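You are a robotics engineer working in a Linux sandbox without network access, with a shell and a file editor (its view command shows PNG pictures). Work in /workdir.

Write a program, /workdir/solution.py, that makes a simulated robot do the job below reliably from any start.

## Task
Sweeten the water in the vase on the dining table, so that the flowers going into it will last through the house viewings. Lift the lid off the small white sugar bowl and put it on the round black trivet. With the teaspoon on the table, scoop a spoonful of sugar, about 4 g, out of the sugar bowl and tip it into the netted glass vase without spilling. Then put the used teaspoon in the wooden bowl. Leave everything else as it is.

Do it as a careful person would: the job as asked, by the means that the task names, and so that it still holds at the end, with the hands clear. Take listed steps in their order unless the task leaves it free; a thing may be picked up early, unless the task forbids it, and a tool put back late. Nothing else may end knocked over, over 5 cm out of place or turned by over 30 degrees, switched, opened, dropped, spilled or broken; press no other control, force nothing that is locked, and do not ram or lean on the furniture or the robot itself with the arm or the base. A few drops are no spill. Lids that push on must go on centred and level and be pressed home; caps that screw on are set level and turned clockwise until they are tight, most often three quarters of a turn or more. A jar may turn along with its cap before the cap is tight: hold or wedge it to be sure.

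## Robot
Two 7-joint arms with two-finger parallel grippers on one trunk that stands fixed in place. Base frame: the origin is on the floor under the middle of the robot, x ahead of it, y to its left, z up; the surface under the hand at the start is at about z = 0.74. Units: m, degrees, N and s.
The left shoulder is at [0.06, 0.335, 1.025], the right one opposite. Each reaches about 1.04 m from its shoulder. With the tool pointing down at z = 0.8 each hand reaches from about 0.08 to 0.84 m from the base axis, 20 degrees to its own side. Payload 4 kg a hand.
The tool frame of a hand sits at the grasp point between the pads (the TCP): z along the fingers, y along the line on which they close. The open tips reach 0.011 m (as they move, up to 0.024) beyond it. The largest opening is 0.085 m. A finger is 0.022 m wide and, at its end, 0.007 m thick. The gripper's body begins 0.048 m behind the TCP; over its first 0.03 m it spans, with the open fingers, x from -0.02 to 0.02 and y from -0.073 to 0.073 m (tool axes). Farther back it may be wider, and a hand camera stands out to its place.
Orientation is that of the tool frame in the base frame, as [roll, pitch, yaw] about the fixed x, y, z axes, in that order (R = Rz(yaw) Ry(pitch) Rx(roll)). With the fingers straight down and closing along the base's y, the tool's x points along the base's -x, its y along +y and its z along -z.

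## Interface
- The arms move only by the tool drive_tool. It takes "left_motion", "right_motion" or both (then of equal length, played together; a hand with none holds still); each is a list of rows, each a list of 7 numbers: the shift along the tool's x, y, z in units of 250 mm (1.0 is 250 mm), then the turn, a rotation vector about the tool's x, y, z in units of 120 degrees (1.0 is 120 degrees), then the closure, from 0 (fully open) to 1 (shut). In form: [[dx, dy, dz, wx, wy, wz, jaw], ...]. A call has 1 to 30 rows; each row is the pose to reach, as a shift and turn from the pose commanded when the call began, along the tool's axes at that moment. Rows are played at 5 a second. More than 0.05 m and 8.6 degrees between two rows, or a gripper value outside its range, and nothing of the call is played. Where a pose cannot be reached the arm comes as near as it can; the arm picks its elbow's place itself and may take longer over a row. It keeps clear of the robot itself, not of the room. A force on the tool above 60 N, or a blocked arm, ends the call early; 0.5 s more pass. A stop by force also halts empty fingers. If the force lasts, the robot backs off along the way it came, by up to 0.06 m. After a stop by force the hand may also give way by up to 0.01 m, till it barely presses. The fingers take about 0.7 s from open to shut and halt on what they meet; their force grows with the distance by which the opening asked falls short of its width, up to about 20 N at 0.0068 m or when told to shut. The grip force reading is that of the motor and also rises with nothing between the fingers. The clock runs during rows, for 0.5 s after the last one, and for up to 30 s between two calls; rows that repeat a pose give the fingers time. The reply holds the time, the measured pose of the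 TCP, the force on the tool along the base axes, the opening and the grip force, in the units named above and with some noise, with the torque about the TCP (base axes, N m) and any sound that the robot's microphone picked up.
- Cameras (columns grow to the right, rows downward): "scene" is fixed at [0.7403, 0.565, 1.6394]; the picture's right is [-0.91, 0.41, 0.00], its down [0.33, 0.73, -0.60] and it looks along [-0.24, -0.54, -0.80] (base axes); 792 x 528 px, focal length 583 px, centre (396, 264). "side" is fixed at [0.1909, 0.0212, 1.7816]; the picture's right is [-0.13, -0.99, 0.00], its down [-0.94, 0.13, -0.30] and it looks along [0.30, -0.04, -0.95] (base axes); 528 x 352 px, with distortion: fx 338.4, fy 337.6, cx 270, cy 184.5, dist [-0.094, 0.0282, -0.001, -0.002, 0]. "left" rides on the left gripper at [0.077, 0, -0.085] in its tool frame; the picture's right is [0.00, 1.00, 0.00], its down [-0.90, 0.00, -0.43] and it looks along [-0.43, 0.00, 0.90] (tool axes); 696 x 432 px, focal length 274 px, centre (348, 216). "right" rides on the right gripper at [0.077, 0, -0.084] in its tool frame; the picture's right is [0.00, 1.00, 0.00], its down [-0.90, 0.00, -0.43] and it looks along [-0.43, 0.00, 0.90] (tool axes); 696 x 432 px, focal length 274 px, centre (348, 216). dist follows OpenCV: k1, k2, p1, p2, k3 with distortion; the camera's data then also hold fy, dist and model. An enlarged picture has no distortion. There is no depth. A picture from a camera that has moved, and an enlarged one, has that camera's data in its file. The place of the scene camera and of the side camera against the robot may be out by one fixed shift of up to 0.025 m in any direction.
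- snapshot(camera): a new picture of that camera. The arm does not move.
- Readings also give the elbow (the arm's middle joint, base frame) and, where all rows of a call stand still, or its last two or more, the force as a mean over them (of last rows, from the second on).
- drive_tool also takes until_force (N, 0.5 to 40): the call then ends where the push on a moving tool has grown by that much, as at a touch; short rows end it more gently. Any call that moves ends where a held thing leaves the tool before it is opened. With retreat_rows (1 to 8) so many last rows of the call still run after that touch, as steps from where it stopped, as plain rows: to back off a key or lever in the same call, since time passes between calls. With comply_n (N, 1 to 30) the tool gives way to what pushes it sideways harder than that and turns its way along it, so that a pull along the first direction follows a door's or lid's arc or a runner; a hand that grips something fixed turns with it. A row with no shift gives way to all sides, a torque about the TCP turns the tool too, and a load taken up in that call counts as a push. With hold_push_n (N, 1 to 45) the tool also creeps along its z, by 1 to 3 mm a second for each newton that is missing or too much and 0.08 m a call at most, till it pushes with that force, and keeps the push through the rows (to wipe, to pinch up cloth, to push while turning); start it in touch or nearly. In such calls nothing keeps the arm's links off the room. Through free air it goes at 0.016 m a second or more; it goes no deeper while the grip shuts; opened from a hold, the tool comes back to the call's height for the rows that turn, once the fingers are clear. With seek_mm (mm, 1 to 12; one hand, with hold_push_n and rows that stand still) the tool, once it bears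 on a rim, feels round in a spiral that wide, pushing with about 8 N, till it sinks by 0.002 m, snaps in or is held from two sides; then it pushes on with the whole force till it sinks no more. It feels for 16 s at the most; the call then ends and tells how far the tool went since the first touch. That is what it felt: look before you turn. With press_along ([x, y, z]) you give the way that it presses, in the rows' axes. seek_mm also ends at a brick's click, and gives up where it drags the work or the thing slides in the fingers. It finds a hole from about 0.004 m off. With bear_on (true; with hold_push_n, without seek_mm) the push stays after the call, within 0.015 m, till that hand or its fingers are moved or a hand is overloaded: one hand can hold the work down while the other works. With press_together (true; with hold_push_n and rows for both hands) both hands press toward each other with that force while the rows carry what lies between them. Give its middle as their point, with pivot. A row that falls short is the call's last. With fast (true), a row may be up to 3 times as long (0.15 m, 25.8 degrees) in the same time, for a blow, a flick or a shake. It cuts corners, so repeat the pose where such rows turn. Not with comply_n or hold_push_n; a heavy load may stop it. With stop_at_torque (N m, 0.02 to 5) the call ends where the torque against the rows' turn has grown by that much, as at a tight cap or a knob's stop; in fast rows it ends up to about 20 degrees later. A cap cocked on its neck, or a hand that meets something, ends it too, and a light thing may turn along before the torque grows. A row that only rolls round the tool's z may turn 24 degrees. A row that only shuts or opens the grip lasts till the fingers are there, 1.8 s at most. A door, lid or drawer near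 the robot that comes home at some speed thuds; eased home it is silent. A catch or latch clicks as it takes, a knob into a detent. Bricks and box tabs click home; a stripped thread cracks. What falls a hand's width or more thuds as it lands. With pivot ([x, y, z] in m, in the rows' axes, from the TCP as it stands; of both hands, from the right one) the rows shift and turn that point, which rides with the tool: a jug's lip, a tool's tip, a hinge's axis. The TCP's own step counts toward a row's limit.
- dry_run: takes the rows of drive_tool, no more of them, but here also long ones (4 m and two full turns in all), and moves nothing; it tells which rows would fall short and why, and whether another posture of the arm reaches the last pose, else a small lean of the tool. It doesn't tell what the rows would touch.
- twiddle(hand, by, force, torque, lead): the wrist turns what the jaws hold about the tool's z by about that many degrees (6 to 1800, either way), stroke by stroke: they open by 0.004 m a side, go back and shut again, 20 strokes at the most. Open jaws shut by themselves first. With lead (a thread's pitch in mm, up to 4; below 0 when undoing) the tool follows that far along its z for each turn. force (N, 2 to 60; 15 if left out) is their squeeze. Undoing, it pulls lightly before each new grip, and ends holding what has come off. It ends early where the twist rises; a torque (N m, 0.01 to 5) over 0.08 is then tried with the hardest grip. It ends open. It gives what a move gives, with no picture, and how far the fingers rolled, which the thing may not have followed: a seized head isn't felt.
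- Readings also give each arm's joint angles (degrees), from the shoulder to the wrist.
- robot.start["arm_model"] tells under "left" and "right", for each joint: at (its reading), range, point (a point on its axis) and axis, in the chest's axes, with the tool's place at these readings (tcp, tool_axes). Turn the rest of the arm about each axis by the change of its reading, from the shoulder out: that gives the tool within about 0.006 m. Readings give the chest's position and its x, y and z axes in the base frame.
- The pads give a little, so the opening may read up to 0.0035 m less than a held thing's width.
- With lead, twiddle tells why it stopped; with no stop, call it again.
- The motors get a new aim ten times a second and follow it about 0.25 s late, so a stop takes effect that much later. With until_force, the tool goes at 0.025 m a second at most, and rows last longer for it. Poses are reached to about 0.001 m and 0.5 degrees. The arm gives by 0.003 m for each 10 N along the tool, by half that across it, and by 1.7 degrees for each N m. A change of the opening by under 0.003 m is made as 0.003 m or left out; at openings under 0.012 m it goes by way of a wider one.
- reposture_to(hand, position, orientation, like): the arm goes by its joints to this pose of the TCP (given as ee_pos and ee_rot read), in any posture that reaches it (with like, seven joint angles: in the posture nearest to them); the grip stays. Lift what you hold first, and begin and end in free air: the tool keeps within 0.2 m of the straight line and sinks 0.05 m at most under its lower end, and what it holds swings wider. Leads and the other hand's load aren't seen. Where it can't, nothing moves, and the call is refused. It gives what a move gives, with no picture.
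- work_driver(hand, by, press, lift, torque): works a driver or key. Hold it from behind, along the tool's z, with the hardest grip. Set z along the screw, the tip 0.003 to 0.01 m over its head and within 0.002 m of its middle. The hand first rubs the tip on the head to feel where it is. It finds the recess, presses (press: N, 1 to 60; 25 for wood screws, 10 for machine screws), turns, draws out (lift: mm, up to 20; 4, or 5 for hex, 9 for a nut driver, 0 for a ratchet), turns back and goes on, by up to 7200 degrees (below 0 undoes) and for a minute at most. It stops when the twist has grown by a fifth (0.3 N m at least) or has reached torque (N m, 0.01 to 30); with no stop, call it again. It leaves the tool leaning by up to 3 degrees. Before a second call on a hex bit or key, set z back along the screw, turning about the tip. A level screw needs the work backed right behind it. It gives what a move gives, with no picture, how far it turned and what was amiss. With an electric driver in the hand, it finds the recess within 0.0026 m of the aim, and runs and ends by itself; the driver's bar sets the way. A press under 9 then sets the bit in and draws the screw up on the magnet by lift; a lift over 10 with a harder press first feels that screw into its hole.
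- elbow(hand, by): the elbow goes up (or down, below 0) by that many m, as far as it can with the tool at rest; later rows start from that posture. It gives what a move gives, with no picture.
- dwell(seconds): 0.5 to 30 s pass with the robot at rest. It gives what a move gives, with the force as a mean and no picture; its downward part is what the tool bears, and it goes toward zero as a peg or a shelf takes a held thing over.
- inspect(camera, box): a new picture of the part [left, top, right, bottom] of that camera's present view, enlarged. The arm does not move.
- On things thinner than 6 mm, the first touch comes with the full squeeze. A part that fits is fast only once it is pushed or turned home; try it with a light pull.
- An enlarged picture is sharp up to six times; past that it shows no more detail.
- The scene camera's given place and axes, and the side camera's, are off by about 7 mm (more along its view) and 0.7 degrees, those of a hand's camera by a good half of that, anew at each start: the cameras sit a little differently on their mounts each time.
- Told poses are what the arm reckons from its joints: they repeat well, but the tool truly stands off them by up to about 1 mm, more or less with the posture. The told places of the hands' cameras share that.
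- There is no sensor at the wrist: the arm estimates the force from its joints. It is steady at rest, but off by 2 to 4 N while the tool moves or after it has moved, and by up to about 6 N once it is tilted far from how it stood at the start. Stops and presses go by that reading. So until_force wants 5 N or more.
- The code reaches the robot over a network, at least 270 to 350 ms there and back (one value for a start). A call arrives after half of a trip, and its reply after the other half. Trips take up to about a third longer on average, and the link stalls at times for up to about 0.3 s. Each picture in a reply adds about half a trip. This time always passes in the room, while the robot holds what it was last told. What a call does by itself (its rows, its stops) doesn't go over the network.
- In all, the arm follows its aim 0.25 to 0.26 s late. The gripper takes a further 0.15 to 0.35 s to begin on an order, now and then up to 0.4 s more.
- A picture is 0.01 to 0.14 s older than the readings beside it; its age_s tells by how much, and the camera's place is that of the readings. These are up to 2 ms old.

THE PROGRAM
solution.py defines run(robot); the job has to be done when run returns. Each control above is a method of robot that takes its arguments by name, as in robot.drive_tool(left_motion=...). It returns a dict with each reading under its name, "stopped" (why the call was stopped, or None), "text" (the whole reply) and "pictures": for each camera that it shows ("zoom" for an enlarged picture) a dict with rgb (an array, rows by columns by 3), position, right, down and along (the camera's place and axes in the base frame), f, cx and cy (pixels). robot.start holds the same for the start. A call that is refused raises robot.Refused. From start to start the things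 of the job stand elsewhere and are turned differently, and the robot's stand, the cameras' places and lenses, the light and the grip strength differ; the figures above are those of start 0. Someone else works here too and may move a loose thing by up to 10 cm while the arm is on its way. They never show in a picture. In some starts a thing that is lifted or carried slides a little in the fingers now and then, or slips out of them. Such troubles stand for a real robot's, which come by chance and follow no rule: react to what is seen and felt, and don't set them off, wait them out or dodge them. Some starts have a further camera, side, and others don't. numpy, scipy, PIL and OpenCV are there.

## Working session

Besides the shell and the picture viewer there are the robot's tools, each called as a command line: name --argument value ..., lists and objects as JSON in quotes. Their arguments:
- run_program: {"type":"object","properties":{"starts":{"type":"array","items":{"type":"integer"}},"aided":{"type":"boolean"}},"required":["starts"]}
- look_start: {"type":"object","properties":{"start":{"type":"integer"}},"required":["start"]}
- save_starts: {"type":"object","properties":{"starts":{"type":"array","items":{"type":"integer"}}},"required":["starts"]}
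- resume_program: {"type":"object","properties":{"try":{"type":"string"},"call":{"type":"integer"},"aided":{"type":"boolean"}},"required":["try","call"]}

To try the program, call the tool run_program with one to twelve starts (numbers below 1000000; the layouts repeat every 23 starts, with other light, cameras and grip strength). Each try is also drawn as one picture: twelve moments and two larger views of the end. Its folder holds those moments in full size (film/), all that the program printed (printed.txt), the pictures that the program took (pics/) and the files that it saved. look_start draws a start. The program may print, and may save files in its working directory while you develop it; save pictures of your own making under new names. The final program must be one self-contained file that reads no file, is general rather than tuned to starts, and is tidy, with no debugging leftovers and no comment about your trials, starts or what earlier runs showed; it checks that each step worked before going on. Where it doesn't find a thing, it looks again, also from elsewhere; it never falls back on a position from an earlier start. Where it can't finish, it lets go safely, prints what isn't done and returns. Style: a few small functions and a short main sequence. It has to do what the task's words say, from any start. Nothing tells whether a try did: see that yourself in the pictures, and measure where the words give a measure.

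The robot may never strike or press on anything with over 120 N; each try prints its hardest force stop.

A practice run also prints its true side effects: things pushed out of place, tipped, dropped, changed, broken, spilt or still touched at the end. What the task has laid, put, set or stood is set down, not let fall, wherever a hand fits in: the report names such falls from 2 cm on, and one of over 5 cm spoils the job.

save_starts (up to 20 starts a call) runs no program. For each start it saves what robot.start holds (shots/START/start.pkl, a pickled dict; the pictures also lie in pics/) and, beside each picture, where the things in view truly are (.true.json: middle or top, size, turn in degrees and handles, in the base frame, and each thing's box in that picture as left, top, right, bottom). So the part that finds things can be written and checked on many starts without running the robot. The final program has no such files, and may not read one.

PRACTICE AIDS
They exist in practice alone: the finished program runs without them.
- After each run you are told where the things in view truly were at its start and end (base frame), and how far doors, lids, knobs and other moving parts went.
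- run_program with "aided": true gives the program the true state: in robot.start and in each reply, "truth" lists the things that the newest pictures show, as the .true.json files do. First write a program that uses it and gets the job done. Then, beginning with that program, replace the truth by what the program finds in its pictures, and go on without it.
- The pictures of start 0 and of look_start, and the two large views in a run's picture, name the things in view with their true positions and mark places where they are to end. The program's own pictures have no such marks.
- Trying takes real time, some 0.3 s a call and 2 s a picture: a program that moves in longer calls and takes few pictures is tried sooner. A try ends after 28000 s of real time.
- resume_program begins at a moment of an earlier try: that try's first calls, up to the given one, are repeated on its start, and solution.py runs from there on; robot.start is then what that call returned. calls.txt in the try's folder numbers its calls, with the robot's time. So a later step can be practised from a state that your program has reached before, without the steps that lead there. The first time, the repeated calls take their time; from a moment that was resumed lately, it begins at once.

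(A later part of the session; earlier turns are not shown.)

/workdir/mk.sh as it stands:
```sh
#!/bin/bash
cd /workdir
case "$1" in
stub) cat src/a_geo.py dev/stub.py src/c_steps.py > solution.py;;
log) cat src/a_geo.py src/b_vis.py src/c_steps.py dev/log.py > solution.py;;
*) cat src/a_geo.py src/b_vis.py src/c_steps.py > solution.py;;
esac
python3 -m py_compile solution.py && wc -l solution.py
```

run_program --starts '[40,41,42,43,44,45,46,47,48,49,50,51]' --aided true

```text
start 40: the program ran to its end; ended at 239 s after 86 calls; force stops 0; side effects: none; picture: runs/044_start40/film.png
truly, at the start (base frame, m): sugar bowl lid middle [0.63, 0.0, 0.816], turned -90.0 degrees; trivet middle [0.62, 0.27, 0.749], turned -90.0 degrees; teaspoon middle [0.696, -0.372, 0.747], turned 123.0 degrees; sugar bowl middle [0.63, 0.0, 0.772], turned -90.0 degrees; netted glass vase middle [0.931, -0.039, 0.839], turned 10.0 degrees; wooden bowl middle [0.44, -0.009, 0.798], turned 155.0 degrees; checked place mat middle [0.361, 0.084, 0.741], its own corners [[0.213, 0.311, 0.742], [0.214, -0.131, 0.742], [0.506, -0.138, 0.742], [0.505, 0.304, 0.742]], 100% lying open
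truly, at the end (base frame, m): sugar bowl lid middle [0.622, 0.27, 0.776], turned -16.0 degrees; trivet middle [0.62, 0.27, 0.749], turned -90.0 degrees; teaspoon middle [0.419, -0.008, 0.794], turned 0.0 degrees; sugar bowl middle [0.63, 0.0, 0.772], turned -90.0 degrees; netted glass vase middle [0.931, -0.039, 0.839], turned 10.0 degrees; wooden bowl middle [0.44, -0.009, 0.798], turned 155.0 degrees

start 41: the program ran to its end; ended at 223 s after 86 calls; force stops 0; side effects: none; picture: runs/044_start41/film.png
truly, at the start (base frame, m): sugar bowl lid middle [0.63, -0.05, 0.816], turned -90.0 degrees; trivet middle [0.62, 0.22, 0.749], turned -90.0 degrees; teaspoon middle [0.61, -0.235, 0.747], turned -40.0 degrees; sugar bowl middle [0.63, -0.05, 0.772], turned -90.0 degrees; netted glass vase middle [0.983, -0.054, 0.839], turned -102.0 degrees; wooden bowl middle [0.292, -0.083, 0.798], turned -5.0 degrees; checked place mat middle [0.361, 0.034, 0.741], its own corners [[0.212, 0.261, 0.742], [0.214, -0.181, 0.742], [0.506, -0.188, 0.742], [0.505, 0.254, 0.742]], 100% lying open; salt shaker middle [0.45, 0.4, 0.784], turned -90.0 degrees
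truly, at the end (base frame, m): sugar bowl lid middle [0.62, 0.219, 0.776], turned -57.0 degrees; trivet middle [0.62, 0.22, 0.749], turned -90.0 degrees; teaspoon middle [0.311, -0.094, 0.794], turned 147.0 degrees; sugar bowl middle [0.63, -0.05, 0.772], turned -90.0 degrees; netted glass vase middle [0.983, -0.054, 0.839], turned -102.0 degrees; wooden bowl middle [0.292, -0.083, 0.798], turned -5.0 degrees

start 42: the program ran to its end; ended at 309 s after 107 calls; force stops 0; side effects: none; picture: runs/044_start42/film.png
truly, at the start (base frame, m): sugar bowl lid middle [0.63, -0.1, 0.816], turned -90.0 degrees; trivet middle [0.62, 0.17, 0.749], turned -90.0 degrees; teaspoon middle [0.619, -0.279, 0.747], turned 138.0 degrees; sugar bowl middle [0.63, -0.1, 0.772], turned -90.0 degrees; netted glass vase middle [0.796, -0.073, 0.839], turned -163.0 degrees; wooden bowl middle [0.442, -0.068, 0.798], turned 49.0 degrees; salt shaker middle [0.45, 0.35, 0.784], turned -90.0 degrees; checked place mat middle [0.361, -0.016, 0.741], its own corners [[0.213, 0.211, 0.742], [0.214, -0.231, 0.742], [0.506, -0.238, 0.742], [0.505, 0.204, 0.742]], 100% lying open
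truly, at the end (base frame, m): sugar bowl lid middle [0.621, 0.169, 0.776], turned -29.0 degrees; trivet middle [0.62, 0.17, 0.749], turned -90.0 degrees; teaspoon middle [0.429, -0.058, 0.789], turned -27.0 degrees; sugar bowl middle [0.63, -0.1, 0.772], turned -90.0 degrees; netted glass vase middle [0.796, -0.073, 0.839], turned -163.0 degrees; wooden bowl middle [0.442, -0.068, 0.798], turned 49.0 degrees
118 Trouble: the spoon is not in sight

start 43: the program ran to its end; ended at 219 s after 78 calls; force stops 0; side effects: none; picture: runs/044_start43/film.png
truly, at the start (base frame, m): sugar bowl lid middle [0.63, 0.45, 0.816], turned -90.0 degrees; trivet middle [0.62, 0.72, 0.749], turned -90.0 degrees; teaspoon middle [0.629, 0.104, 0.747], turned 32.0 degrees; sugar bowl middle [0.63, 0.45, 0.772], turned -90.0 degrees; netted glass vase middle [1.023, 0.444, 0.839], turned 125.0 degrees; wooden bowl middle [0.397, 0.32, 0.799], turned -133.0 degrees; checked place mat middle [0.362, 0.534, 0.741], its own corners [[0.213, 0.761, 0.742], [0.214, 0.319, 0.742], [0.506, 0.312, 0.742], [0.505, 0.754, 0.742]], 100% lying open
truly, at the end (base frame, m): sugar bowl lid middle [0.621, 0.719, 0.776], turned -67.0 degrees; trivet middle [0.62, 0.72, 0.749], turned -90.0 degrees; teaspoon middle [0.398, 0.341, 0.796], turned -102.0 degrees; sugar bowl middle [0.63, 0.45, 0.772], turned -90.0 degrees; netted glass vase middle [1.023, 0.444, 0.839], turned 125.0 degrees; wooden bowl middle [0.397, 0.32, 0.799], turned -133.0 degrees

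start 44: the program ran to its end; ended at 199 s after 76 calls; force stops 0; side effects: none; picture: runs/044_start44/film.png
truly, at the start (base frame, m): sugar bowl lid middle [0.68, 0.0, 0.816], turned -90.0 degrees; trivet middle [0.67, 0.27, 0.749], turned -90.0 degrees; teaspoon middle [0.706, -0.281, 0.747], turned 86.0 degrees; sugar bowl middle [0.68, 0.0, 0.772], turned -90.0 degrees; netted glass vase middle [0.896, -0.058, 0.839], turned 2.0 degrees; wooden bowl middle [0.43, -0.053, 0.798], turned -141.0 degrees; checked place mat middle [0.411, 0.084, 0.741], its own corners [[0.263, 0.311, 0.742], [0.264, -0.131, 0.742], [0.556, -0.138, 0.742], [0.555, 0.304, 0.742]], 100% lying open
truly, at the end (base frame, m): sugar bowl lid middle [0.671, 0.27, 0.776], turned -68.0 degrees; trivet middle [0.67, 0.27, 0.749], turned -90.0 degrees; teaspoon middle [0.429, -0.069, 0.79], turned 94.0 degrees; sugar bowl middle [0.68, 0.0, 0.772], turned -90.0 degrees; netted glass vase middle [0.896, -0.058, 0.839], turned 2.0 degrees; wooden bowl middle [0.43, -0.053, 0.798], turned -141.0 degrees

start 45: the program ran to its end; ended at 405 s after 135 calls; force stops 0; side effects: none; picture: runs/044_start45/film.png
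truly, at the start (base frame, m): sugar bowl lid middle [0.63, -0.05, 0.816], turned -90.0 degrees; trivet middle [0.62, 0.22, 0.749], turned -90.0 degrees; teaspoon middle [0.442, -0.285, 0.747], turned 56.0 degrees; sugar bowl middle [0.63, -0.05, 0.772], turned -90.0 degrees; netted glass vase middle [0.832, -0.073, 0.839], turned -29.0 degrees; wooden bowl middle [0.347, 0.016, 0.798], turned -143.0 degrees; checked place mat middle [0.361, 0.034, 0.741], its own corners [[0.212, 0.261, 0.742], [0.214, -0.181, 0.742], [0.506, -0.188, 0.742], [0.505, 0.254, 0.742]], 100% lying open
truly, at the end (base frame, m): sugar bowl lid middle [0.619, 0.22, 0.776], turned -57.0 degrees; trivet middle [0.62, 0.22, 0.749], turned -90.0 degrees; teaspoon middle [0.353, 0.031, 0.791], turned -127.0 degrees; sugar bowl middle [0.63, -0.05, 0.772], turned -90.0 degrees; netted glass vase middle [0.832, -0.073, 0.839], turned -29.0 degrees; wooden bowl middle [0.347, 0.016, 0.798], turned -143.0 degrees
118 Trouble: the spoon is not in sight
202 Trouble: the spoon slipped out

start 46: the program ran to its end; ended at 337 s after 114 calls; force stops 0; side effects: none; picture: runs/044_start46/film.png
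truly, at the start (base frame, m): sugar bowl lid middle [0.68, 0.0, 0.816], turned -90.0 degrees; trivet middle [0.67, 0.27, 0.749], turned -90.0 degrees; teaspoon middle [0.401, -0.253, 0.747], turned 1.0 degrees; sugar bowl middle [0.68, 0.0, 0.772], turned -90.0 degrees; netted glass vase middle [0.819, -0.003, 0.839], turned -174.0 degrees; wooden bowl middle [0.398, 0.125, 0.798], turned 171.0 degrees; checked place mat middle [0.411, 0.084, 0.741], its own corners [[0.263, 0.311, 0.742], [0.264, -0.131, 0.742], [0.556, -0.138, 0.742], [0.555, 0.304, 0.742]], 100% lying open
truly, at the end (base frame, m): sugar bowl lid middle [0.669, 0.268, 0.776], turned -27.0 degrees; trivet middle [0.67, 0.27, 0.749], turned -90.0 degrees; teaspoon middle [0.404, 0.14, 0.79], turned -111.0 degrees; sugar bowl middle [0.68, 0.0, 0.772], turned -90.0 degrees; netted glass vase middle [0.819, -0.003, 0.839], turned -174.0 degrees; wooden bowl middle [0.398, 0.125, 0.798], turned 171.0 degrees
130 Trouble: the fingers missed the spoon

start 47: the program ran to its end; ended at 230 s after 87 calls; force stops 0; side effects: none; picture: runs/044_start47/film.png
truly, at the start (base frame, m): sugar bowl lid middle [0.63, -0.05, 0.816], turned -90.0 degrees; trivet middle [0.62, 0.22, 0.749], turned -90.0 degrees; teaspoon middle [0.486, -0.387, 0.747], turned 20.0 degrees; sugar bowl middle [0.63, -0.05, 0.772], turned -90.0 degrees; netted glass vase middle [0.785, -0.055, 0.839], turned 6.0 degrees; wooden bowl middle [0.4, -0.116, 0.798], turned 70.0 degrees; checked place mat middle [0.361, 0.034, 0.741], its own corners [[0.213, 0.261, 0.742], [0.214, -0.181, 0.742], [0.506, -0.188, 0.742], [0.505, 0.254, 0.742]], 100% lying open; salt shaker middle [0.45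, 0.4, 0.784], turned -90.0 degrees
truly, at the end (base frame, m): sugar bowl lid middle [0.621, 0.221, 0.776], turned -47.0 degrees; trivet middle [0.62, 0.22, 0.749], turned -90.0 degrees; teaspoon middle [0.386, -0.1, 0.795], turned -53.0 degrees; sugar bowl middle [0.63, -0.05, 0.772], turned -90.0 degrees; netted glass vase middle [0.785, -0.055, 0.839], turned 6.0 degrees; wooden bowl middle [0.4, -0.116, 0.798], turned 70.0 degrees

start 48: the program ran to its end; ended at 216 s after 78 calls; force stops 0; side effects: none; picture: runs/044_start48/film.png
truly, at the start (base frame, m): sugar bowl lid middle [0.63, -0.05, 0.816], turned -90.0 degrees; trivet middle [0.62, 0.22, 0.749], turned -90.0 degrees; teaspoon middle [0.373, -0.421, 0.747], turned -110.0 degrees; sugar bowl middle [0.63, -0.05, 0.772], turned -90.0 degrees; netted glass vase middle [0.894, -0.101, 0.839], turned 21.0 degrees; wooden bowl middle [0.331, 0.044, 0.798], turned 141.0 degrees; checked place mat middle [0.361, 0.034, 0.741], its own corners [[0.213, 0.261, 0.742], [0.214, -0.181, 0.742], [0.506, -0.188, 0.742], [0.505, 0.254, 0.742]], 100% lying open; salt shaker middle [0.45, 0.4, 0.784], turned -90.0 degrees
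truly, at the end (base frame, m): sugar bowl lid middle [0.62, 0.22, 0.776], turned -53.0 degrees; trivet middle [0.62, 0.22, 0.749], turned -90.0 degrees; teaspoon middle [0.317, 0.036, 0.789], turned 41.0 degrees; sugar bowl middle [0.63, -0.05, 0.772], turned -90.0 degrees; netted glass vase middle [0.894, -0.101, 0.839], turned 21.0 degrees; wooden bowl middle [0.331, 0.044, 0.798], turned 141.0 degrees

start 49: the program ran to its end; ended at 233 s after 86 calls; force stops 0; side effects: none; picture: runs/044_start49/film.png
truly, at the start (base frame, m): sugar bowl lid middle [0.63, -0.05, 0.816], turned -90.0 degrees; trivet middle [0.62, 0.22, 0.749], turned -90.0 degrees; teaspoon middle [0.542, -0.159, 0.747], turned -99.0 degrees; sugar bowl middle [0.63, -0.05, 0.772], turned -90.0 degrees; netted glass vase middle [0.872, -0.061, 0.839], turned -155.0 degrees; wooden bowl middle [0.374, -0.023, 0.798], turned 94.0 degrees; checked place mat middle [0.361, 0.034, 0.741], its own corners [[0.212, 0.261, 0.742], [0.214, -0.181, 0.742], [0.506, -0.188, 0.742], [0.505, 0.254, 0.742]], 100% lying open; salt shaker middle [0.45, 0.4, 0.784], turned -90.0 degrees
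truly, at the end (base frame, m): sugar bowl lid middle [0.62, 0.219, 0.776], turned -53.0 degrees; trivet middle [0.62, 0.22, 0.749], turned -90.0 degrees; teaspoon middle [0.384, -0.036, 0.789], turned 118.0 degrees; sugar bowl middle [0.63, -0.05, 0.772], turned -90.0 degrees; netted glass vase middle [0.872, -0.061, 0.839], turned -155.0 degrees; wooden bowl middle [0.374, -0.023, 0.798], turned 94.0 degrees

start 50: the program ran to its end; ended at 237 s after 87 calls; force stops 0; side effects: none; picture: runs/044_start50/film.png
truly, at the start (base frame, m): sugar bowl lid middle [0.63, -0.25, 0.816], turned -90.0 degrees; trivet middle [0.62, 0.02, 0.749], turned -90.0 degrees; teaspoon middle [0.658, -0.596, 0.747], turned 122.0 degrees; sugar bowl middle [0.63, -0.25, 0.772], turned -90.0 degrees; netted glass vase middle [1.034, -0.275, 0.839], turned 45.0 degrees; wooden bowl middle [0.336, -0.16, 0.798], turned -113.0 degrees; salt shaker middle [0.45, 0.2, 0.784], turned -90.0 degrees; checked place mat middle [0.361, -0.166, 0.741], its own corners [[0.212, 0.061, 0.742], [0.214, -0.381, 0.742], [0.506, -0.388, 0.742], [0.505, 0.054, 0.742]], 100% lying open
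truly, at the end (base frame, m): sugar bowl lid middle [0.621, 0.029, 0.776], turned -67.0 degrees; trivet middle [0.62, 0.02, 0.749], turned -90.0 degrees; teaspoon middle [0.345, -0.174, 0.792], turned 132.0 degrees; sugar bowl middle [0.63, -0.25, 0.772], turned -90.0 degrees; netted glass vase middle [1.034, -0.275, 0.839], turned 45.0 degrees; wooden bowl middle [0.336, -0.16, 0.798], turned -113.0 degrees

start 51: the program ran to its end; ended at 218 s after 77 calls; force stops 0; side effects: none; picture: runs/044_start51/film.png
truly, at the start (base frame, m): sugar bowl lid middle [0.68, -0.1, 0.816], turned -90.0 degrees; trivet middle [0.67, 0.17, 0.749], turned -90.0 degrees; teaspoon middle [0.456, -0.466, 0.747], turned 60.0 degrees; sugar bowl middle [0.68, -0.1, 0.772], turned -90.0 degrees; netted glass vase middle [0.923, -0.112, 0.839], turned 59.0 degrees; wooden bowl middle [0.444, -0.213, 0.798], turned 136.0 degrees; checked place mat middle [0.411, -0.016, 0.741], its own corners [[0.262, 0.211, 0.742], [0.264, -0.231, 0.742], [0.556, -0.238, 0.742], [0.555, 0.204, 0.742]], 100% lying open; salt shaker middle [0.5, 0.35, 0.784], turned -90.0 degrees
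truly, at the end (base frame, m): sugar bowl lid middle [0.669, 0.17, 0.776], turned -70.0 degrees; trivet middle [0.67, 0.17, 0.749], turned -90.0 degrees; teaspoon middle [0.433, -0.194, 0.797], turned -62.0 degrees; sugar bowl middle [0.68, -0.1, 0.772], turned -90.0 degrees; netted glass vase middle [0.923, -0.112, 0.839], turned 59.0 degrees; wooden bowl middle [0.444, -0.213, 0.798], turned 136.0 degrees
```

```bash
cd /workdir; cat runs/044_start42/log.txt runs/044_start45/log.txt | cut -c1-150; grep -h "trivet\|lid" runs/044_start50/log.txt; for r in runs/044_*; do echo $r $(grep -h "seek spoon" $r/log.txt | awk '{print $4}') fill $(grep -ho "fill [0-9.]*" $r/log.txt | cut -c6- ) laid $(grep -ho "laid fit [0-9.]*" $r/log.txt | cut -c10-) $(grep -h "^end" $r/log.txt); done
```

```text
  calib [-0.2  1.1 -0.8 -2.5 -2.2 -1. ]
  calib [-4.3 -0.3 -0.2 -0.2 -0.1  1.9]
  seek lid z0.798 1.81 [0.632, -0.104] 0 err 4
  seek trivet z0.740 0.82 [0.62, 0.168] 0 err 2
  seek vase z0.740 1.15 [0.796, -0.074] 0 err 1
  seek wooden bowl z0.740 0.91 [0.444, -0.068] 0 err 2
  seek spoon z0.740 2.28 [0.62, -0.278] 138 err 1
  79 left lid 1.86/1.72 [0.629, -0.102] hd -77 ease 1.0 err [-0.8 -2.4  0. ]
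  91 left trivet 0.40/0.50 [0.62, 0.168] hd -16 ease 1.0 err [-0.2 -1.6  0. ]
 100 left lid 1.98/1.49 [0.622, 0.168] hd -17 ease 1.0 err [ 1.2 -1.3  0. ]
 100 left trivet 0.50/0.58 [0.62, 0.168] hd -17 ease 1.0 err [ 0.1 -1.6  0. ]
  unseen spoon 0.51
Trouble: the spoon is not in sight
  seek lid z0.798 1.66 [0.62, 0.166] 0 err 3
  seek lid z0.758 2.73 [0.622, 0.17] 0 err 1
  seek lid z0.740 2.55 [0.624, 0.168] 0 err 3
  seek trivet z0.740 0.82 [0.62, 0.168] 0 err 2
  seek vase z0.740 1.15 [0.796, -0.074] 0 err 1
  seek wooden bowl z0.740 0.92 [0.444, -0.068] 0 err 2
  seek spoon z0.740 2.10 [0.644, -0.208] 138 err 3
 196 right spoon 1.68/1.79 [0.642, -0.208] hd 138 ease 0.22 err [-0.3 -1.  -1.3]
  turned to [0.649, -0.246] 79
 220 right spoon 1.61/1.72 [0.649, -0.245] hd 79 ease 0.82 err [-0.1 -1.1 -1.4]
  side? spoon 1.73 18
  side? upturned spoon 1.52 18
 237   held 0.95 slid -0.7 dip 0.3 fill 0.21 open 8.0 [ 0.1 -0.6 -0. ] -3.3
 242 right sugar bowl 0.98/1.05 [0.63, -0.102] hd 83 ease 0.86 err [ 0.  -2.1  0. ]
 242   held 0.84 slid -0.5 dip 0.7 fill 0.24 open 8.0 [ 0.5 -1.3  0.3] 0.2
 256   held 0.77 slid -0.5 dip 0.5 fill 1.00 open 8.0 [ 0.7 -0.6 -0.5] -1.5
 265 right vase 0.61/0.57 [0.798, -0.071] hd 49 ease 1.0 err [2.2 2.2 0. ]
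 265   held 0.80 slid 0.2 dip 0.4 fill 1.00 open 8.0 [-0.1 -0.7  0.1] -1.7
 279   held 0.78 slid -1.1 dip 0.0 fill 0.23 open 8.0 [ 1.1 -0.9 -0.4] -1.5
 287 right wooden bowl 0.48/0.44 [0.443, -0.066] hd -25 ease 0.97 err [1.4 1.6 0. ]
 287   held 1.03 slid -0.5 dip 0.2 fill 0.23 open 8.0 [0.9 0.1 0.6] -0.0
 299 right wooden bowl 0.54/0.48 [0.443, -0.066] hd -24 ease 0.97 err [1.  2.1 0. ]
  laid fit 1.22 [ 2.4  2.5  6.6 -0.   0.2 -0.5]
end 309.2 [(33, 'left', 4, 94), (1.161, 'right', 229)]
  calib [-2.5 -1.1  7.9  2.5 -0.8 -3.6]
  calib [ 0.2 -0.7 -5.1 -0.4  0.9 -1.4]
  seek lid z0.798 2.25 [0.632, -0.052] 0 err 3
  seek trivet z0.740 0.74 [0.62, 0.22] 0 err 0
  seek vase z0.740 1.13 [0.83, -0.074] 0 err 2
  seek wooden bowl z0.740 0.83 [0.342, 0.018] 0 err 5
  seek spoon z0.740 1.90 [0.442, -0.286] 54 err 1
  80 left lid 1.91/1.78 [0.629, -0.05] hd -34 ease 0.99 err [-0.6  0.   0. ]
  91 left trivet 0.34/0.51 [0.619, 0.22] hd -2 ease 0.99 err [-1.   0.2  0. ]
  99 left lid 2.03/1.77 [0.619, 0.221] hd -2 ease 0.99 err [-0.   0.5  0. ]
  99 left trivet 0.43/0.57 [0.619, 0.22] hd -2 ease 0.99 err [-0.9  0.4  0. ]
  unseen spoon 0.45
Trouble: the spoon is not in sight
  seek lid z0.798 1.56 [0.614, 0.216] 0 err 6
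  seek lid z0.758 2.73 [0.62, 0.22] 0 err 1
  seek lid z0.740 2.42 [0.622, 0.224] 0 err 5
  seek trivet z0.740 0.74 [0.62, 0.22] 0 err 0
  seek vase z0.740 1.14 [0.83, -0.074] 0 err 2
  seek wooden bowl z0.740 0.82 [0.342, 0.018] 0 err 5
  seek spoon z0.740 2.00 [0.464, -0.368] 60 err 1
 190 right spoon 1.69/1.74 [0.463, -0.368] hd 60 ease 0.88 err [-0.4 -0.2 -0.9]
   stopped: stopped in row 23 (right hand): the held thing left the tool; the commanded pose is now the measured one
Trouble: the spoon slipped out
  seek lid z0.798 1.58 [0.614, 0.216] 0 err 6
  seek lid z0.758 2.74 [0.62, 0.222] 0 err 2
  seek lid z0.740 2.39 [0.622, 0.222] 0 err 4
  seek trivet z0.740 0.75 [0.62, 0.22] 0 err 0
  seek vase z0.740 1.18 [0.83, -0.074] 0 err 2
  seek wooden bowl z0.740 0.83 [0.342, 0.018] 0 err 5
  seek spoon z0.740 1.95 [0.484, -0.37] -72 err 2
 281 right spoon 1.76/1.77 [0.483, -0.369] hd -72 ease 0.99 err [0.8 0.1 0.6]
  turned to [0.484, -0.37] -99
 317 left spoon 1.42/1.52 [0.482, -0.37] hd -99 ease 0.78 err [ 2.4 -0.5 -0.2]
  side? spoon 1.76 0
  side? upturned spoon 1.65 0
 334   held 0.90 slid 3.0 dip -0.0 fill 0.09 open 7.7 [ 0.1 -0.8 -0.9] 0.8
 340 left sugar bowl 0.89/0.97 [0.628, -0.049] hd -65 ease 0.85 err [-1.9  1.   0. ]
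 340   held 0.80 slid 3.7 dip 1.6 fill 0.11 open 7.7 [ 0.1 -1.  -0.4] 0.6
 354   held 0.80 slid 5.0 dip -1.1 fill 1.00 open 7.7 [-0.9 -0.3 -0.1] 1.7
 363 left vase 0.64/0.60 [0.831, -0.073] hd -20 ease 0.89 err [-1.1  0.5  0. ]
 363   held 0.77 slid 5.6 dip -1.6 fill 1.00 open 7.7 [-1.5  0.7 -0.1] 1.2
 376   held 0.83 slid 8.2 dip -0.0 fill 0.24 open 7.7 [-1.  -0.4 -0.3] -1.5
 384 left wooden bowl 0.48/0.41 [0.341, 0.016] hd -129 ease 1.0 err [-5.9  0.   0. ]
 384   held 0.97 slid 12.0 dip 2.4 fill 0.12 open 7.1 [ 0.5 -0.7 -1.5] -0.7
 396 left wooden bowl 0.54/0.44 [0.346, 0.016] hd -129 ease 1.0 err [-1.1 -0.1  0. ]
  laid fit 1.11 [-0.7 -3.4  2.7  0.   4.1 -2.2]
end 405.0 [(29, 'right', 4, 118), (1.1429, 'left', 332)]
  seek lid z0.798 2.28 [0.632, -0.252] 0 err 3
  seek trivet z0.740 0.82 [0.62, 0.02] 0 err 0
  81 right lid 1.86/1.72 [0.63, -0.25] hd 8 ease 1.0 err [0.2 0.2 0. ]
  92 right trivet 0.37/0.24 [0.621, 0.029] hd 32 ease 1.0 err [0.8 9.2 0. ]
 100 right lid 1.92/1.68 [0.621, 0.03] hd 32 ease 1.0 err [0.3 1.1 0. ]
 100 right trivet 0.44/0.54 [0.62, 0.021] hd 32 ease 1.0 err [-0.1  0.7  0. ]
 164   held 0.93 slid -0.1 dip 0.1 fill 0.22 open 7.9 [-0.   0.5  0.6] -0.8
 172   held 0.86 slid 0.0 dip 3.3 fill 0.27 open 7.9 [0.7 0.1 1.4] 0.2
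 185   held 0.79 slid 0.6 dip 2.5 fill 1.00 open 7.9 [ 0.6 -0.2  0.3] -1.1
 195   held 0.87 slid 3.0 dip 3.1 fill 1.00 open 7.9 [-1.  -0.1  0.1] 0.6
 208   held 0.77 slid 15.1 dip 13.1 fill 0.20 open 7.2 [1.5 0.1 1.5] 0.9
 216   held 0.95 slid 14.2 dip 12.0 fill 0.37 open 7.2 [ 2.2 -0.4 -0.2] -0.2
runs/044_start40 1.76 fill 0.15 0.13 1.00 1.00 0.23 0.14 laid 1.30 end 238.8 [(27, 'left', 4, 187), (1.031, 'left', 187)]
runs/044_start41 2.15 fill 0.34 0.31 1.00 1.00 0.24 0.30 laid 1.16 end 223.2 [(27, 'right', 7, 153), (1.184, 'right', 148)]
runs/044_start42 2.28 2.10 fill 0.21 0.24 1.00 1.00 0.23 0.23 laid 1.22 end 309.2 [(33, 'left', 4, 94), (1.161, 'right', 229)]
runs/044_start43 1.98 fill 0.28 0.32 1.00 1.00 0.24 0.25 laid 1.21 end 219.3 [(21, 'left', 7, 140), (1.2091, 'left', 144)]
runs/044_start44 2.16 fill 0.34 0.32 1.00 1.00 0.36 0.34 laid 1.21 end 198.5 [(26, 'right', 6, 119), (1.079, 'right', 122)]
runs/044_start45 1.90 2.00 1.95 fill 0.09 0.11 1.00 1.00 0.24 0.12 laid 1.11 end 405.0 [(29, 'right', 4, 118), (1.1429, 'left', 332)]
runs/044_start46 1.95 2.06 fill 0.11 0.10 1.00 0.96 0.13 0.06 laid 1.09 end 336.5 [(26, 'left', 6, 244), (1.1619, 'left', 256)]
runs/044_start47 2.07 fill 0.29 0.20 1.00 1.00 0.29 0.23 laid 1.16 end 229.9 [(31, 'left', 4, 98), (1.1512, 'left', 159)]
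runs/044_start48 1.48 fill 0.25 0.18 1.00 1.00 0.31 0.32 laid 1.13 end 215.4 [(31, 'left', 4, 162), (1.14, 'left', 140)]
runs/044_start49 1.87 fill 0.30 0.26 1.00 1.00 0.33 0.34 laid 1.25 end 232.6 [(23, 'right', 7, 155), (1.1878, 'right', 155)]
runs/044_start50 1.81 fill 0.22 0.27 1.00 1.00 0.20 0.37 laid 1.14 end 237.1 [(30, 'right', 7, 155), (1.186, 'right', 161)]
runs/044_start51 2.07 fill 0.27 0.30 1.00 1.00 0.32 0.11 laid 1.16 end 217.6 [(13, 'right', 7, 135), (1.2141, 'right', 140)]
```

View /workdir/runs/044_start45/film.png

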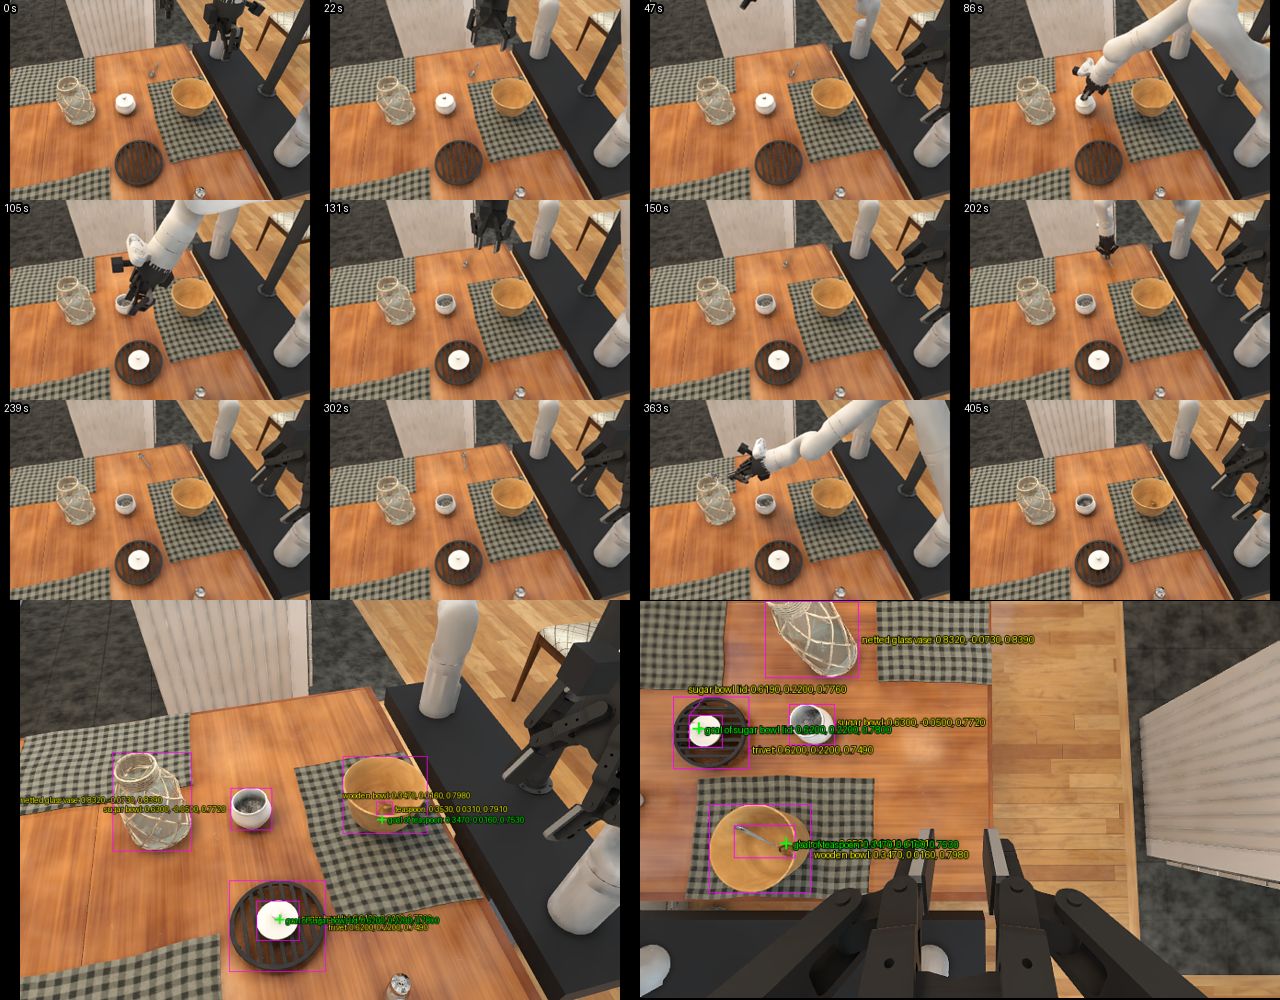

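```bash
cd /workdir && cat dev/inject_dump.py && ./mk.sh log && cat dev/inject_dump.py >> solution.py
```

```text
def pour(arm, things):
    path = approach(arm, things, POUR, LAY, step=.02, turn=4)
    examine_spoon(arm)
    c = things["sugar bowl"][:3, 3]; place = frame((c[0] - .01, c[1] - .2, TABLE - .08)); at = place[:2, 3]; things["dump"] = place
    def plan(pl, h):
        for p in pouring(pl, h): yield [frame((0, y, 0)) @ q for q, y in zip(p, (.12, .12, .06, -.05, -.09, 0, 0))]
    path = arm.travel(things, ("dump", plan), step=.02, turn=4)
    arm.carry(*path[1:-2], path[-3], step=.012, turn=6)
    arm.carry(*path[-2:], step=.02); arm.held = "spoon"; arm.move(raised(arm.pose, .1), slack=9)
    try: arm.travel(things, LAY)
    except Trouble: pass
    robot = arm.robot._r
    v = View(robot.snapshot(camera="scene")["pictures"]["scene"], np.eye(4))
    m = v.pixels(np.array([at[0], at[1], TABLE])); p = robot.inspect(camera="scene", box=np.r_[m - (96, 64), m + (96, 64)].astype(int).tolist())["pictures"]["zoom"]
    z = View(p, np.eye(4)); x, y = np.mgrid[-.08:.08:.00025, -.14:.14:.00025]
    cv2.imwrite("pile0.png", (z.patch(np.dstack([x + at[0], y + at[1], 0 * x + TABLE]))[..., ::-1] * 255).astype(np.uint8))
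def put_away(*a): pass
840 solution.py
```

run_program --starts '[52,53,54,55,56,57]' --aided true

```text
start 52: the program ran to its end; ended at 309 s after 105 calls; force stops 0; side effects: spilled 4 ml or g; tea spoon is still touched; something was spilt; picture: runs/045_start52/film.png
truly, at the start (base frame, m): sugar bowl lid middle [0.73, 0.05, 0.816], turned -90.0 degrees; trivet middle [0.72, 0.32, 0.749], turned -90.0 degrees; teaspoon middle [0.472, -0.302, 0.747], turned -64.0 degrees; sugar bowl middle [0.73, 0.05, 0.772], turned -90.0 degrees; netted glass vase middle [0.896, 0.054, 0.839], turned -44.0 degrees; wooden bowl middle [0.441, -0.064, 0.798], turned -47.0 degrees; checked place mat middle [0.461, 0.134, 0.741], its own corners [[0.313, 0.361, 0.742], [0.314, -0.081, 0.742], [0.606, -0.088, 0.742], [0.605, 0.354, 0.742]], 100% lying open
truly, at the end (base frame, m): sugar bowl lid middle [0.719, 0.319, 0.776], turned -71.0 degrees; trivet middle [0.72, 0.32, 0.749], turned -90.0 degrees; teaspoon middle [0.42, -0.041, 0.917], turned -48.0 degrees; sugar bowl middle [0.73, 0.05, 0.772], turned -90.0 degrees; netted glass vase middle [0.896, 0.054, 0.839], turned -44.0 degrees; wooden bowl middle [0.441, -0.064, 0.798], turned -47.0 degrees; checked place mat middle [0.461, 0.134, 0.741], its own corners [[0.313, 0.361, 0.742], [0.314, -0.081, 0.742], [0.606, -0.088, 0.742], [0.605, 0.354, 0.742]], 100% lying open
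125 Trouble: the fingers missed the spoon

start 53: the program ran to its end; ended at 222 s after 79 calls; force stops 0; side effects: spilled 4 ml or g; tea spoon is still touched; something was spilt; picture: runs/045_start53/film.png
truly, at the start (base frame, m): sugar bowl lid middle [0.63, -0.05, 0.816], turned -90.0 degrees; trivet middle [0.62, 0.22, 0.749], turned -90.0 degrees; teaspoon middle [0.555, -0.433, 0.747], turned -156.0 degrees; sugar bowl middle [0.63, -0.05, 0.772], turned -90.0 degrees; netted glass vase middle [0.86, -0.076, 0.839], turned -118.0 degrees; wooden bowl middle [0.33, 0.084, 0.798], turned -178.0 degrees; checked place mat middle [0.361, 0.034, 0.741], its own corners [[0.213, 0.261, 0.742], [0.214, -0.181, 0.742], [0.506, -0.188, 0.742], [0.505, 0.254, 0.742]], 100% lying open; salt shaker middle [0.45, 0.4, 0.784], turned -90.0 degrees
truly, at the end (base frame, m): sugar bowl lid middle [0.619, 0.219, 0.776], turned -57.0 degrees; trivet middle [0.62, 0.22, 0.749], turned -90.0 degrees; teaspoon middle [0.343, 0.099, 0.912], turned -132.0 degrees; sugar bowl middle [0.63, -0.05, 0.772], turned -90.0 degrees; netted glass vase middle [0.86, -0.076, 0.839], turned -118.0 degrees; wooden bowl middle [0.33, 0.084, 0.798], turned -178.0 degrees; checked place mat middle [0.361, 0.034, 0.741], its own corners [[0.213, 0.261, 0.742], [0.214, -0.181, 0.742], [0.506, -0.188, 0.742], [0.505, 0.254, 0.742]], 100% lying open; salt shaker middle [0.45, 0.4, 0.784], turned -90.0 degrees

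start 54: the program ran to its end; ended at 224 s after 78 calls; force stops 0; side effects: spilled 4 ml or g; tea spoon is still touched; something was spilt; picture: runs/045_start54/film.png
truly, at the start (base frame, m): sugar bowl lid middle [0.63, 0.0, 0.816], turned -90.0 degrees; trivet middle [0.62, 0.27, 0.749], turned -90.0 degrees; teaspoon middle [0.67, -0.201, 0.747], turned -101.0 degrees; sugar bowl middle [0.63, 0.0, 0.772], turned -90.0 degrees; netted glass vase middle [0.859, -0.049, 0.839], turned -13.0 degrees; wooden bowl middle [0.311, -0.117, 0.799], turned 6.0 degrees; checked place mat middle [0.361, 0.084, 0.741], its own corners [[0.213, 0.311, 0.742], [0.214, -0.131, 0.742], [0.506, -0.138, 0.742], [0.505, 0.304, 0.742]], 100% lying open
truly, at the end (base frame, m): sugar bowl lid middle [0.62, 0.27, 0.776], turned -46.0 degrees; trivet middle [0.62, 0.27, 0.749], turned -90.0 degrees; teaspoon middle [0.298, -0.106, 0.91], turned -29.0 degrees; sugar bowl middle [0.63, 0.0, 0.772], turned -90.0 degrees; netted glass vase middle [0.859, -0.049, 0.839], turned -13.0 degrees; wooden bowl middle [0.311, -0.117, 0.799], turned 6.0 degrees; checked place mat middle [0.361, 0.084, 0.741], its own corners [[0.213, 0.311, 0.742], [0.214, -0.131, 0.742], [0.506, -0.138, 0.742], [0.505, 0.304, 0.742]], 100% lying open

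start 55: the program ran to its end; ended at 227 s after 80 calls; force stops 0; side effects: spilled 4 ml or g; tea spoon is still touched; something was spilt; picture: runs/045_start55/film.png
truly, at the start (base frame, m): sugar bowl lid middle [0.63, -0.1, 0.816], turned -90.0 degrees; trivet middle [0.62, 0.17, 0.749], turned -90.0 degrees; teaspoon middle [0.493, -0.299, 0.747], turned -174.0 degrees; sugar bowl middle [0.63, -0.1, 0.772], turned -90.0 degrees; netted glass vase middle [0.826, -0.163, 0.839], turned 89.0 degrees; wooden bowl middle [0.329, -0.042, 0.798], turned 10.0 degrees; checked place mat middle [0.361, -0.016, 0.741], its own corners [[0.213, 0.211, 0.742], [0.214, -0.231, 0.742], [0.506, -0.238, 0.742], [0.505, 0.204, 0.742]], 100% lying open; salt shaker middle [0.45, 0.35, 0.784], turned -90.0 degrees
truly, at the end (base frame, m): sugar bowl lid middle [0.621, 0.17, 0.776], turned -69.0 degrees; trivet middle [0.62, 0.17, 0.749], turned -90.0 degrees; teaspoon middle [0.314, -0.049, 0.911], turned 15.0 degrees; sugar bowl middle [0.63, -0.1, 0.772], turned -90.0 degrees; netted glass vase middle [0.826, -0.163, 0.839], turned 89.0 degrees; wooden bowl middle [0.329, -0.042, 0.798], turned 10.0 degrees; checked place mat middle [0.361, -0.016, 0.741], its own corners [[0.213, 0.211, 0.742], [0.214, -0.231, 0.742], [0.506, -0.238, 0.742], [0.505, 0.204, 0.742]], 100% lying open

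start 56: the program ran to its end; ended at 197 s after 70 calls; force stops 0; side effects: spilled 4 ml or g; tea spoon is still touched; something was spilt; picture: runs/045_start56/film.png
truly, at the start (base frame, m): sugar bowl lid middle [0.68, -0.1, 0.816], turned -90.0 degrees; trivet middle [0.67, 0.17, 0.749], turned -90.0 degrees; teaspoon middle [0.682, -0.443, 0.747], turned 11.0 degrees; sugar bowl middle [0.68, -0.1, 0.772], turned -90.0 degrees; netted glass vase middle [0.951, -0.132, 0.839], turned -44.0 degrees; wooden bowl middle [0.419, -0.175, 0.798], turned 177.0 degrees; checked place mat middle [0.411, -0.016, 0.741], its own corners [[0.263, 0.211, 0.742], [0.264, -0.231, 0.742], [0.556, -0.238, 0.742], [0.555, 0.204, 0.742]], 100% lying open; salt shaker middle [0.5, 0.35, 0.784], turned -90.0 degrees
truly, at the end (base frame, m): sugar bowl lid middle [0.671, 0.17, 0.776], turned -70.0 degrees; trivet middle [0.67, 0.17, 0.749], turned -90.0 degrees; teaspoon middle [0.415, -0.195, 0.912], turned 86.0 degrees; sugar bowl middle [0.68, -0.1, 0.772], turned -90.0 degrees; netted glass vase middle [0.951, -0.132, 0.839], turned -44.0 degrees; wooden bowl middle [0.419, -0.175, 0.798], turned 177.0 degrees; checked place mat middle [0.411, -0.016, 0.741], its own corners [[0.263, 0.211, 0.742], [0.264, -0.231, 0.742], [0.556, -0.238, 0.742], [0.555, 0.204, 0.742]], 100% lying open

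start 57: the program ran to its end; ended at 656 s after 229 calls; force stops 0; side effects: spilled 4 ml or g; tea spoon is still touched; something was spilt; picture: runs/045_start57/film.png
truly, at the start (base frame, m): sugar bowl lid middle [0.63, -0.25, 0.816], turned -90.0 degrees; trivet middle [0.62, 0.02, 0.749], turned -90.0 degrees; teaspoon middle [0.624, -0.418, 0.747], turned -11.0 degrees; sugar bowl middle [0.63, -0.25, 0.772], turned -90.0 degrees; netted glass vase middle [1.031, -0.27, 0.839], turned 44.0 degrees; wooden bowl middle [0.341, -0.113, 0.798], turned -71.0 degrees; checked place mat middle [0.361, -0.166, 0.741], its own corners [[0.212, 0.061, 0.742], [0.214, -0.381, 0.742], [0.506, -0.388, 0.742], [0.505, 0.054, 0.742]], 100% lying open; salt shaker middle [0.45, 0.2, 0.784], turned -90.0 degrees
truly, at the end (base frame, m): sugar bowl lid middle [0.62, 0.018, 0.776], turned -66.0 degrees; trivet middle [0.62, 0.02, 0.749], turned -90.0 degrees; teaspoon middle [0.363, -0.134, 0.914], turned 137.0 degrees; sugar bowl middle [0.63, -0.25, 0.772], turned -90.0 degrees; netted glass vase middle [1.031, -0.27, 0.839], turned 44.0 degrees; wooden bowl middle [0.341, -0.113, 0.798], turned -71.0 degrees; checked place mat middle [0.361, -0.166, 0.741], its own corners [[0.212, 0.061, 0.742], [0.214, -0.381, 0.742], [0.506, -0.388, 0.742], [0.505, 0.054, 0.742]], 100% lying open; salt shaker middle [0.45, 0.2, 0.784], turned -90.0 degrees
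182 Trouble: the fingers missed the spoon
312 Trouble: the spoon slipped out
406 Trouble: the spoon slipped out
501 Trouble: the spoon slipped out
```

```bash
cd /workdir; grep -v "seek \(lid\|triv\|vase\|wood\)" runs/045_start57/log.txt | cut -c1-170; grep -B1 -A0 -n "let_go" runs/045_start57/joints.txt | grep -v let_go | cut -c1-140; grep -c "slipped" runs/0[234]*/log.txt | grep -v ":0"
```

```text
  calib [-1.4 -1.7 -4.4  4.4 -0.3  1.3]
  calib [-4.7  2.1  3.  -0.3 -2.1  0.2]
  seek spoon z0.740 2.16 [0.622, -0.42] -12 err 3
  76 right lid 1.90/1.57 [0.629, -0.25] hd 8 ease 0.99 err [-1.  0.  0.]
  87 right trivet 0.35/0.37 [0.618, 0.018] hd 32 ease 1.0 err [-2.  -2.2  0. ]
  96 right lid 1.99/1.40 [0.618, 0.017] hd 32 ease 1.0 err [-2.  -0.8  0. ]
  96 right trivet 0.48/0.41 [0.618, 0.019] hd 32 ease 1.0 err [-2.  -1.4  0. ]
 118 right spoon 0.83/1.20 [0.625, -0.487] hd -12 ease 0.83 err [-1.   1.7 -1.8]
 122 right spoon 1.55/1.78 [0.625, -0.488] hd -5 ease 0.83 err [-1.5  1.2 -0.9]
  turned to [0.622, -0.42] 61
 146 right spoon 1.69/1.75 [0.623, -0.425] hd 61 ease 0.75 err [-1.2  2.8  1.2]
 168 right spoon 1.74/1.64 [0.623, -0.426] hd 41 ease 0.38 err [-2.5  2.1  1.2]
  side? spoon 1.64 13
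  side? upturned spoon 1.67 13
Trouble: the fingers missed the spoon
  seek spoon z0.740 2.22 [0.624, -0.424] 42 err 1
 261 right spoon 1.60/1.66 [0.625, -0.426] hd -138 ease 1.0 err [-1.1 -1.3  1.5]
  turned to [0.624, -0.424] 61
 292 right spoon 1.78/1.79 [0.623, -0.425] hd 61 ease 0.77 err [-1.5  3.3 -0.7]
  side? spoon 1.78 5
  side? upturned spoon 1.61 5
 308   held 1.13 slid -0.6 dip 1.9 fill 0.22 open 8.0 [ 0.1  2.6 -0.9] -3.0
   stopped: stopped in row 5 (right hand): the held thing left the tool; the commanded pose is now the measured one
Trouble: the spoon slipped out
  seek spoon z0.740 2.05 [0.598, -0.478] 60 err 5
 386 right spoon 1.76/1.77 [0.598, -0.473] hd 60 ease 0.73 err [-0.9  2.8 -0. ]
  side? spoon 1.77 0
  side? upturned spoon 1.60 0
 401   held 1.11 slid -0.4 dip 2.0 fill 0.24 open 8.0 [-0.3  3.1 -0.3] 1.4
   stopped: stopped in row 5 (right hand): the held thing left the tool; the commanded pose is now the measured one
Trouble: the spoon slipped out
  seek spoon z0.740 1.95 [0.576, -0.524] 48 err 3
 485 right spoon 1.67/1.71 [0.575, -0.52] hd 48 ease 0.7 err [-0.3  2.6  1. ]
  side? spoon 1.70 13
  side? upturned spoon 1.63 13
   stopped: stopped in row 4 (right hand): the held thing left the tool; the commanded pose is now the measured one
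Trouble: the spoon slipped out
  seek spoon z0.740 2.08 [0.578, -0.522] 48 err 1
 582 right spoon 1.61/1.76 [0.575, -0.521] hd 49 ease 0.7 err [ 0.7  2.8 -0.7]
  side? spoon 1.79 5
  side? upturned spoon 1.65 5
 598   held 1.12 slid 0.2 dip 0.9 fill 0.24 open 8.0 [-0.1  2.9 -1.6] -1.9
 605 right sugar bowl 0.99/1.03 [0.626, -0.252] hd 69 ease 0.81 err [-3.9 -2.3  0. ]
 605   held 0.89 slid 0.4 dip 1.9 fill 0.25 open 8.0 [ 0.2  2.7 -0.7] 2.0
 619   held 0.87 slid 0.1 dip 0.6 fill 1.00 open 8.0 [ 0.   3.3 -2. ] -1.5
 629 right vase 0.65/0.57 [1.024, -0.27] hd 24 ease 1.0 err [-7.2 -0.2  0. ]
 629   held 0.81 slid 1.9 dip 2.3 fill 1.00 open 7.6 [ 0.   3.6 -2. ] -1.7
end 655.3 [(9, 'right', 7, 640), (1.1621, 'right', 646)]
--
44- 182 r [-45  62   3 103 -95 -58  17] [-42  62   0 104 -93 -60  16] close_on<take_spoon<sweeten
--
79- 312 r [ -39   48    2   88   58   71 -133] [ -38   47    0   89   60   71 -134] travel<approach<scoop<sweeten
--
104- 406 r [ -37   50  -10   84   61   82 -137] [ -42   49    0   84   55   77 -134] travel<approach<scoop<sweeten
--
129- 501 r [ -55   64    3   85   60   71 -147] [ -53   63    0   86 -118  -72   31] take_spoon<sweeten
runs/024_start10/log.txt:2
runs/024_start14/log.txt:1
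runs/024_start17/log.txt:1
runs/024_start22/log.txt:1
runs/024_start5/log.txt:1
runs/024_start7/log.txt:1
runs/027_start20/log.txt:1
runs/029_start4/log.txt:1
runs/030_start14/log.txt:1
runs/030_start20/log.txt:1
runs/030_start4/log.txt:3
runs/032_start15/log.txt:1
runs/032_start17/log.txt:1
runs/032_start6/log.txt:1
runs/032_start7/log.txt:1
runs/032_start8/log.txt:2
runs/032_start9/log.txt:1
runs/033_start1/log.txt:1
runs/033_start11/log.txt:2
runs/041_start0/log.txt:1
runs/042_start15/log.txt:1
runs/042_start7/log.txt:1
runs/044_start45/log.txt:1
runs/045_start57/log.txt:3
```

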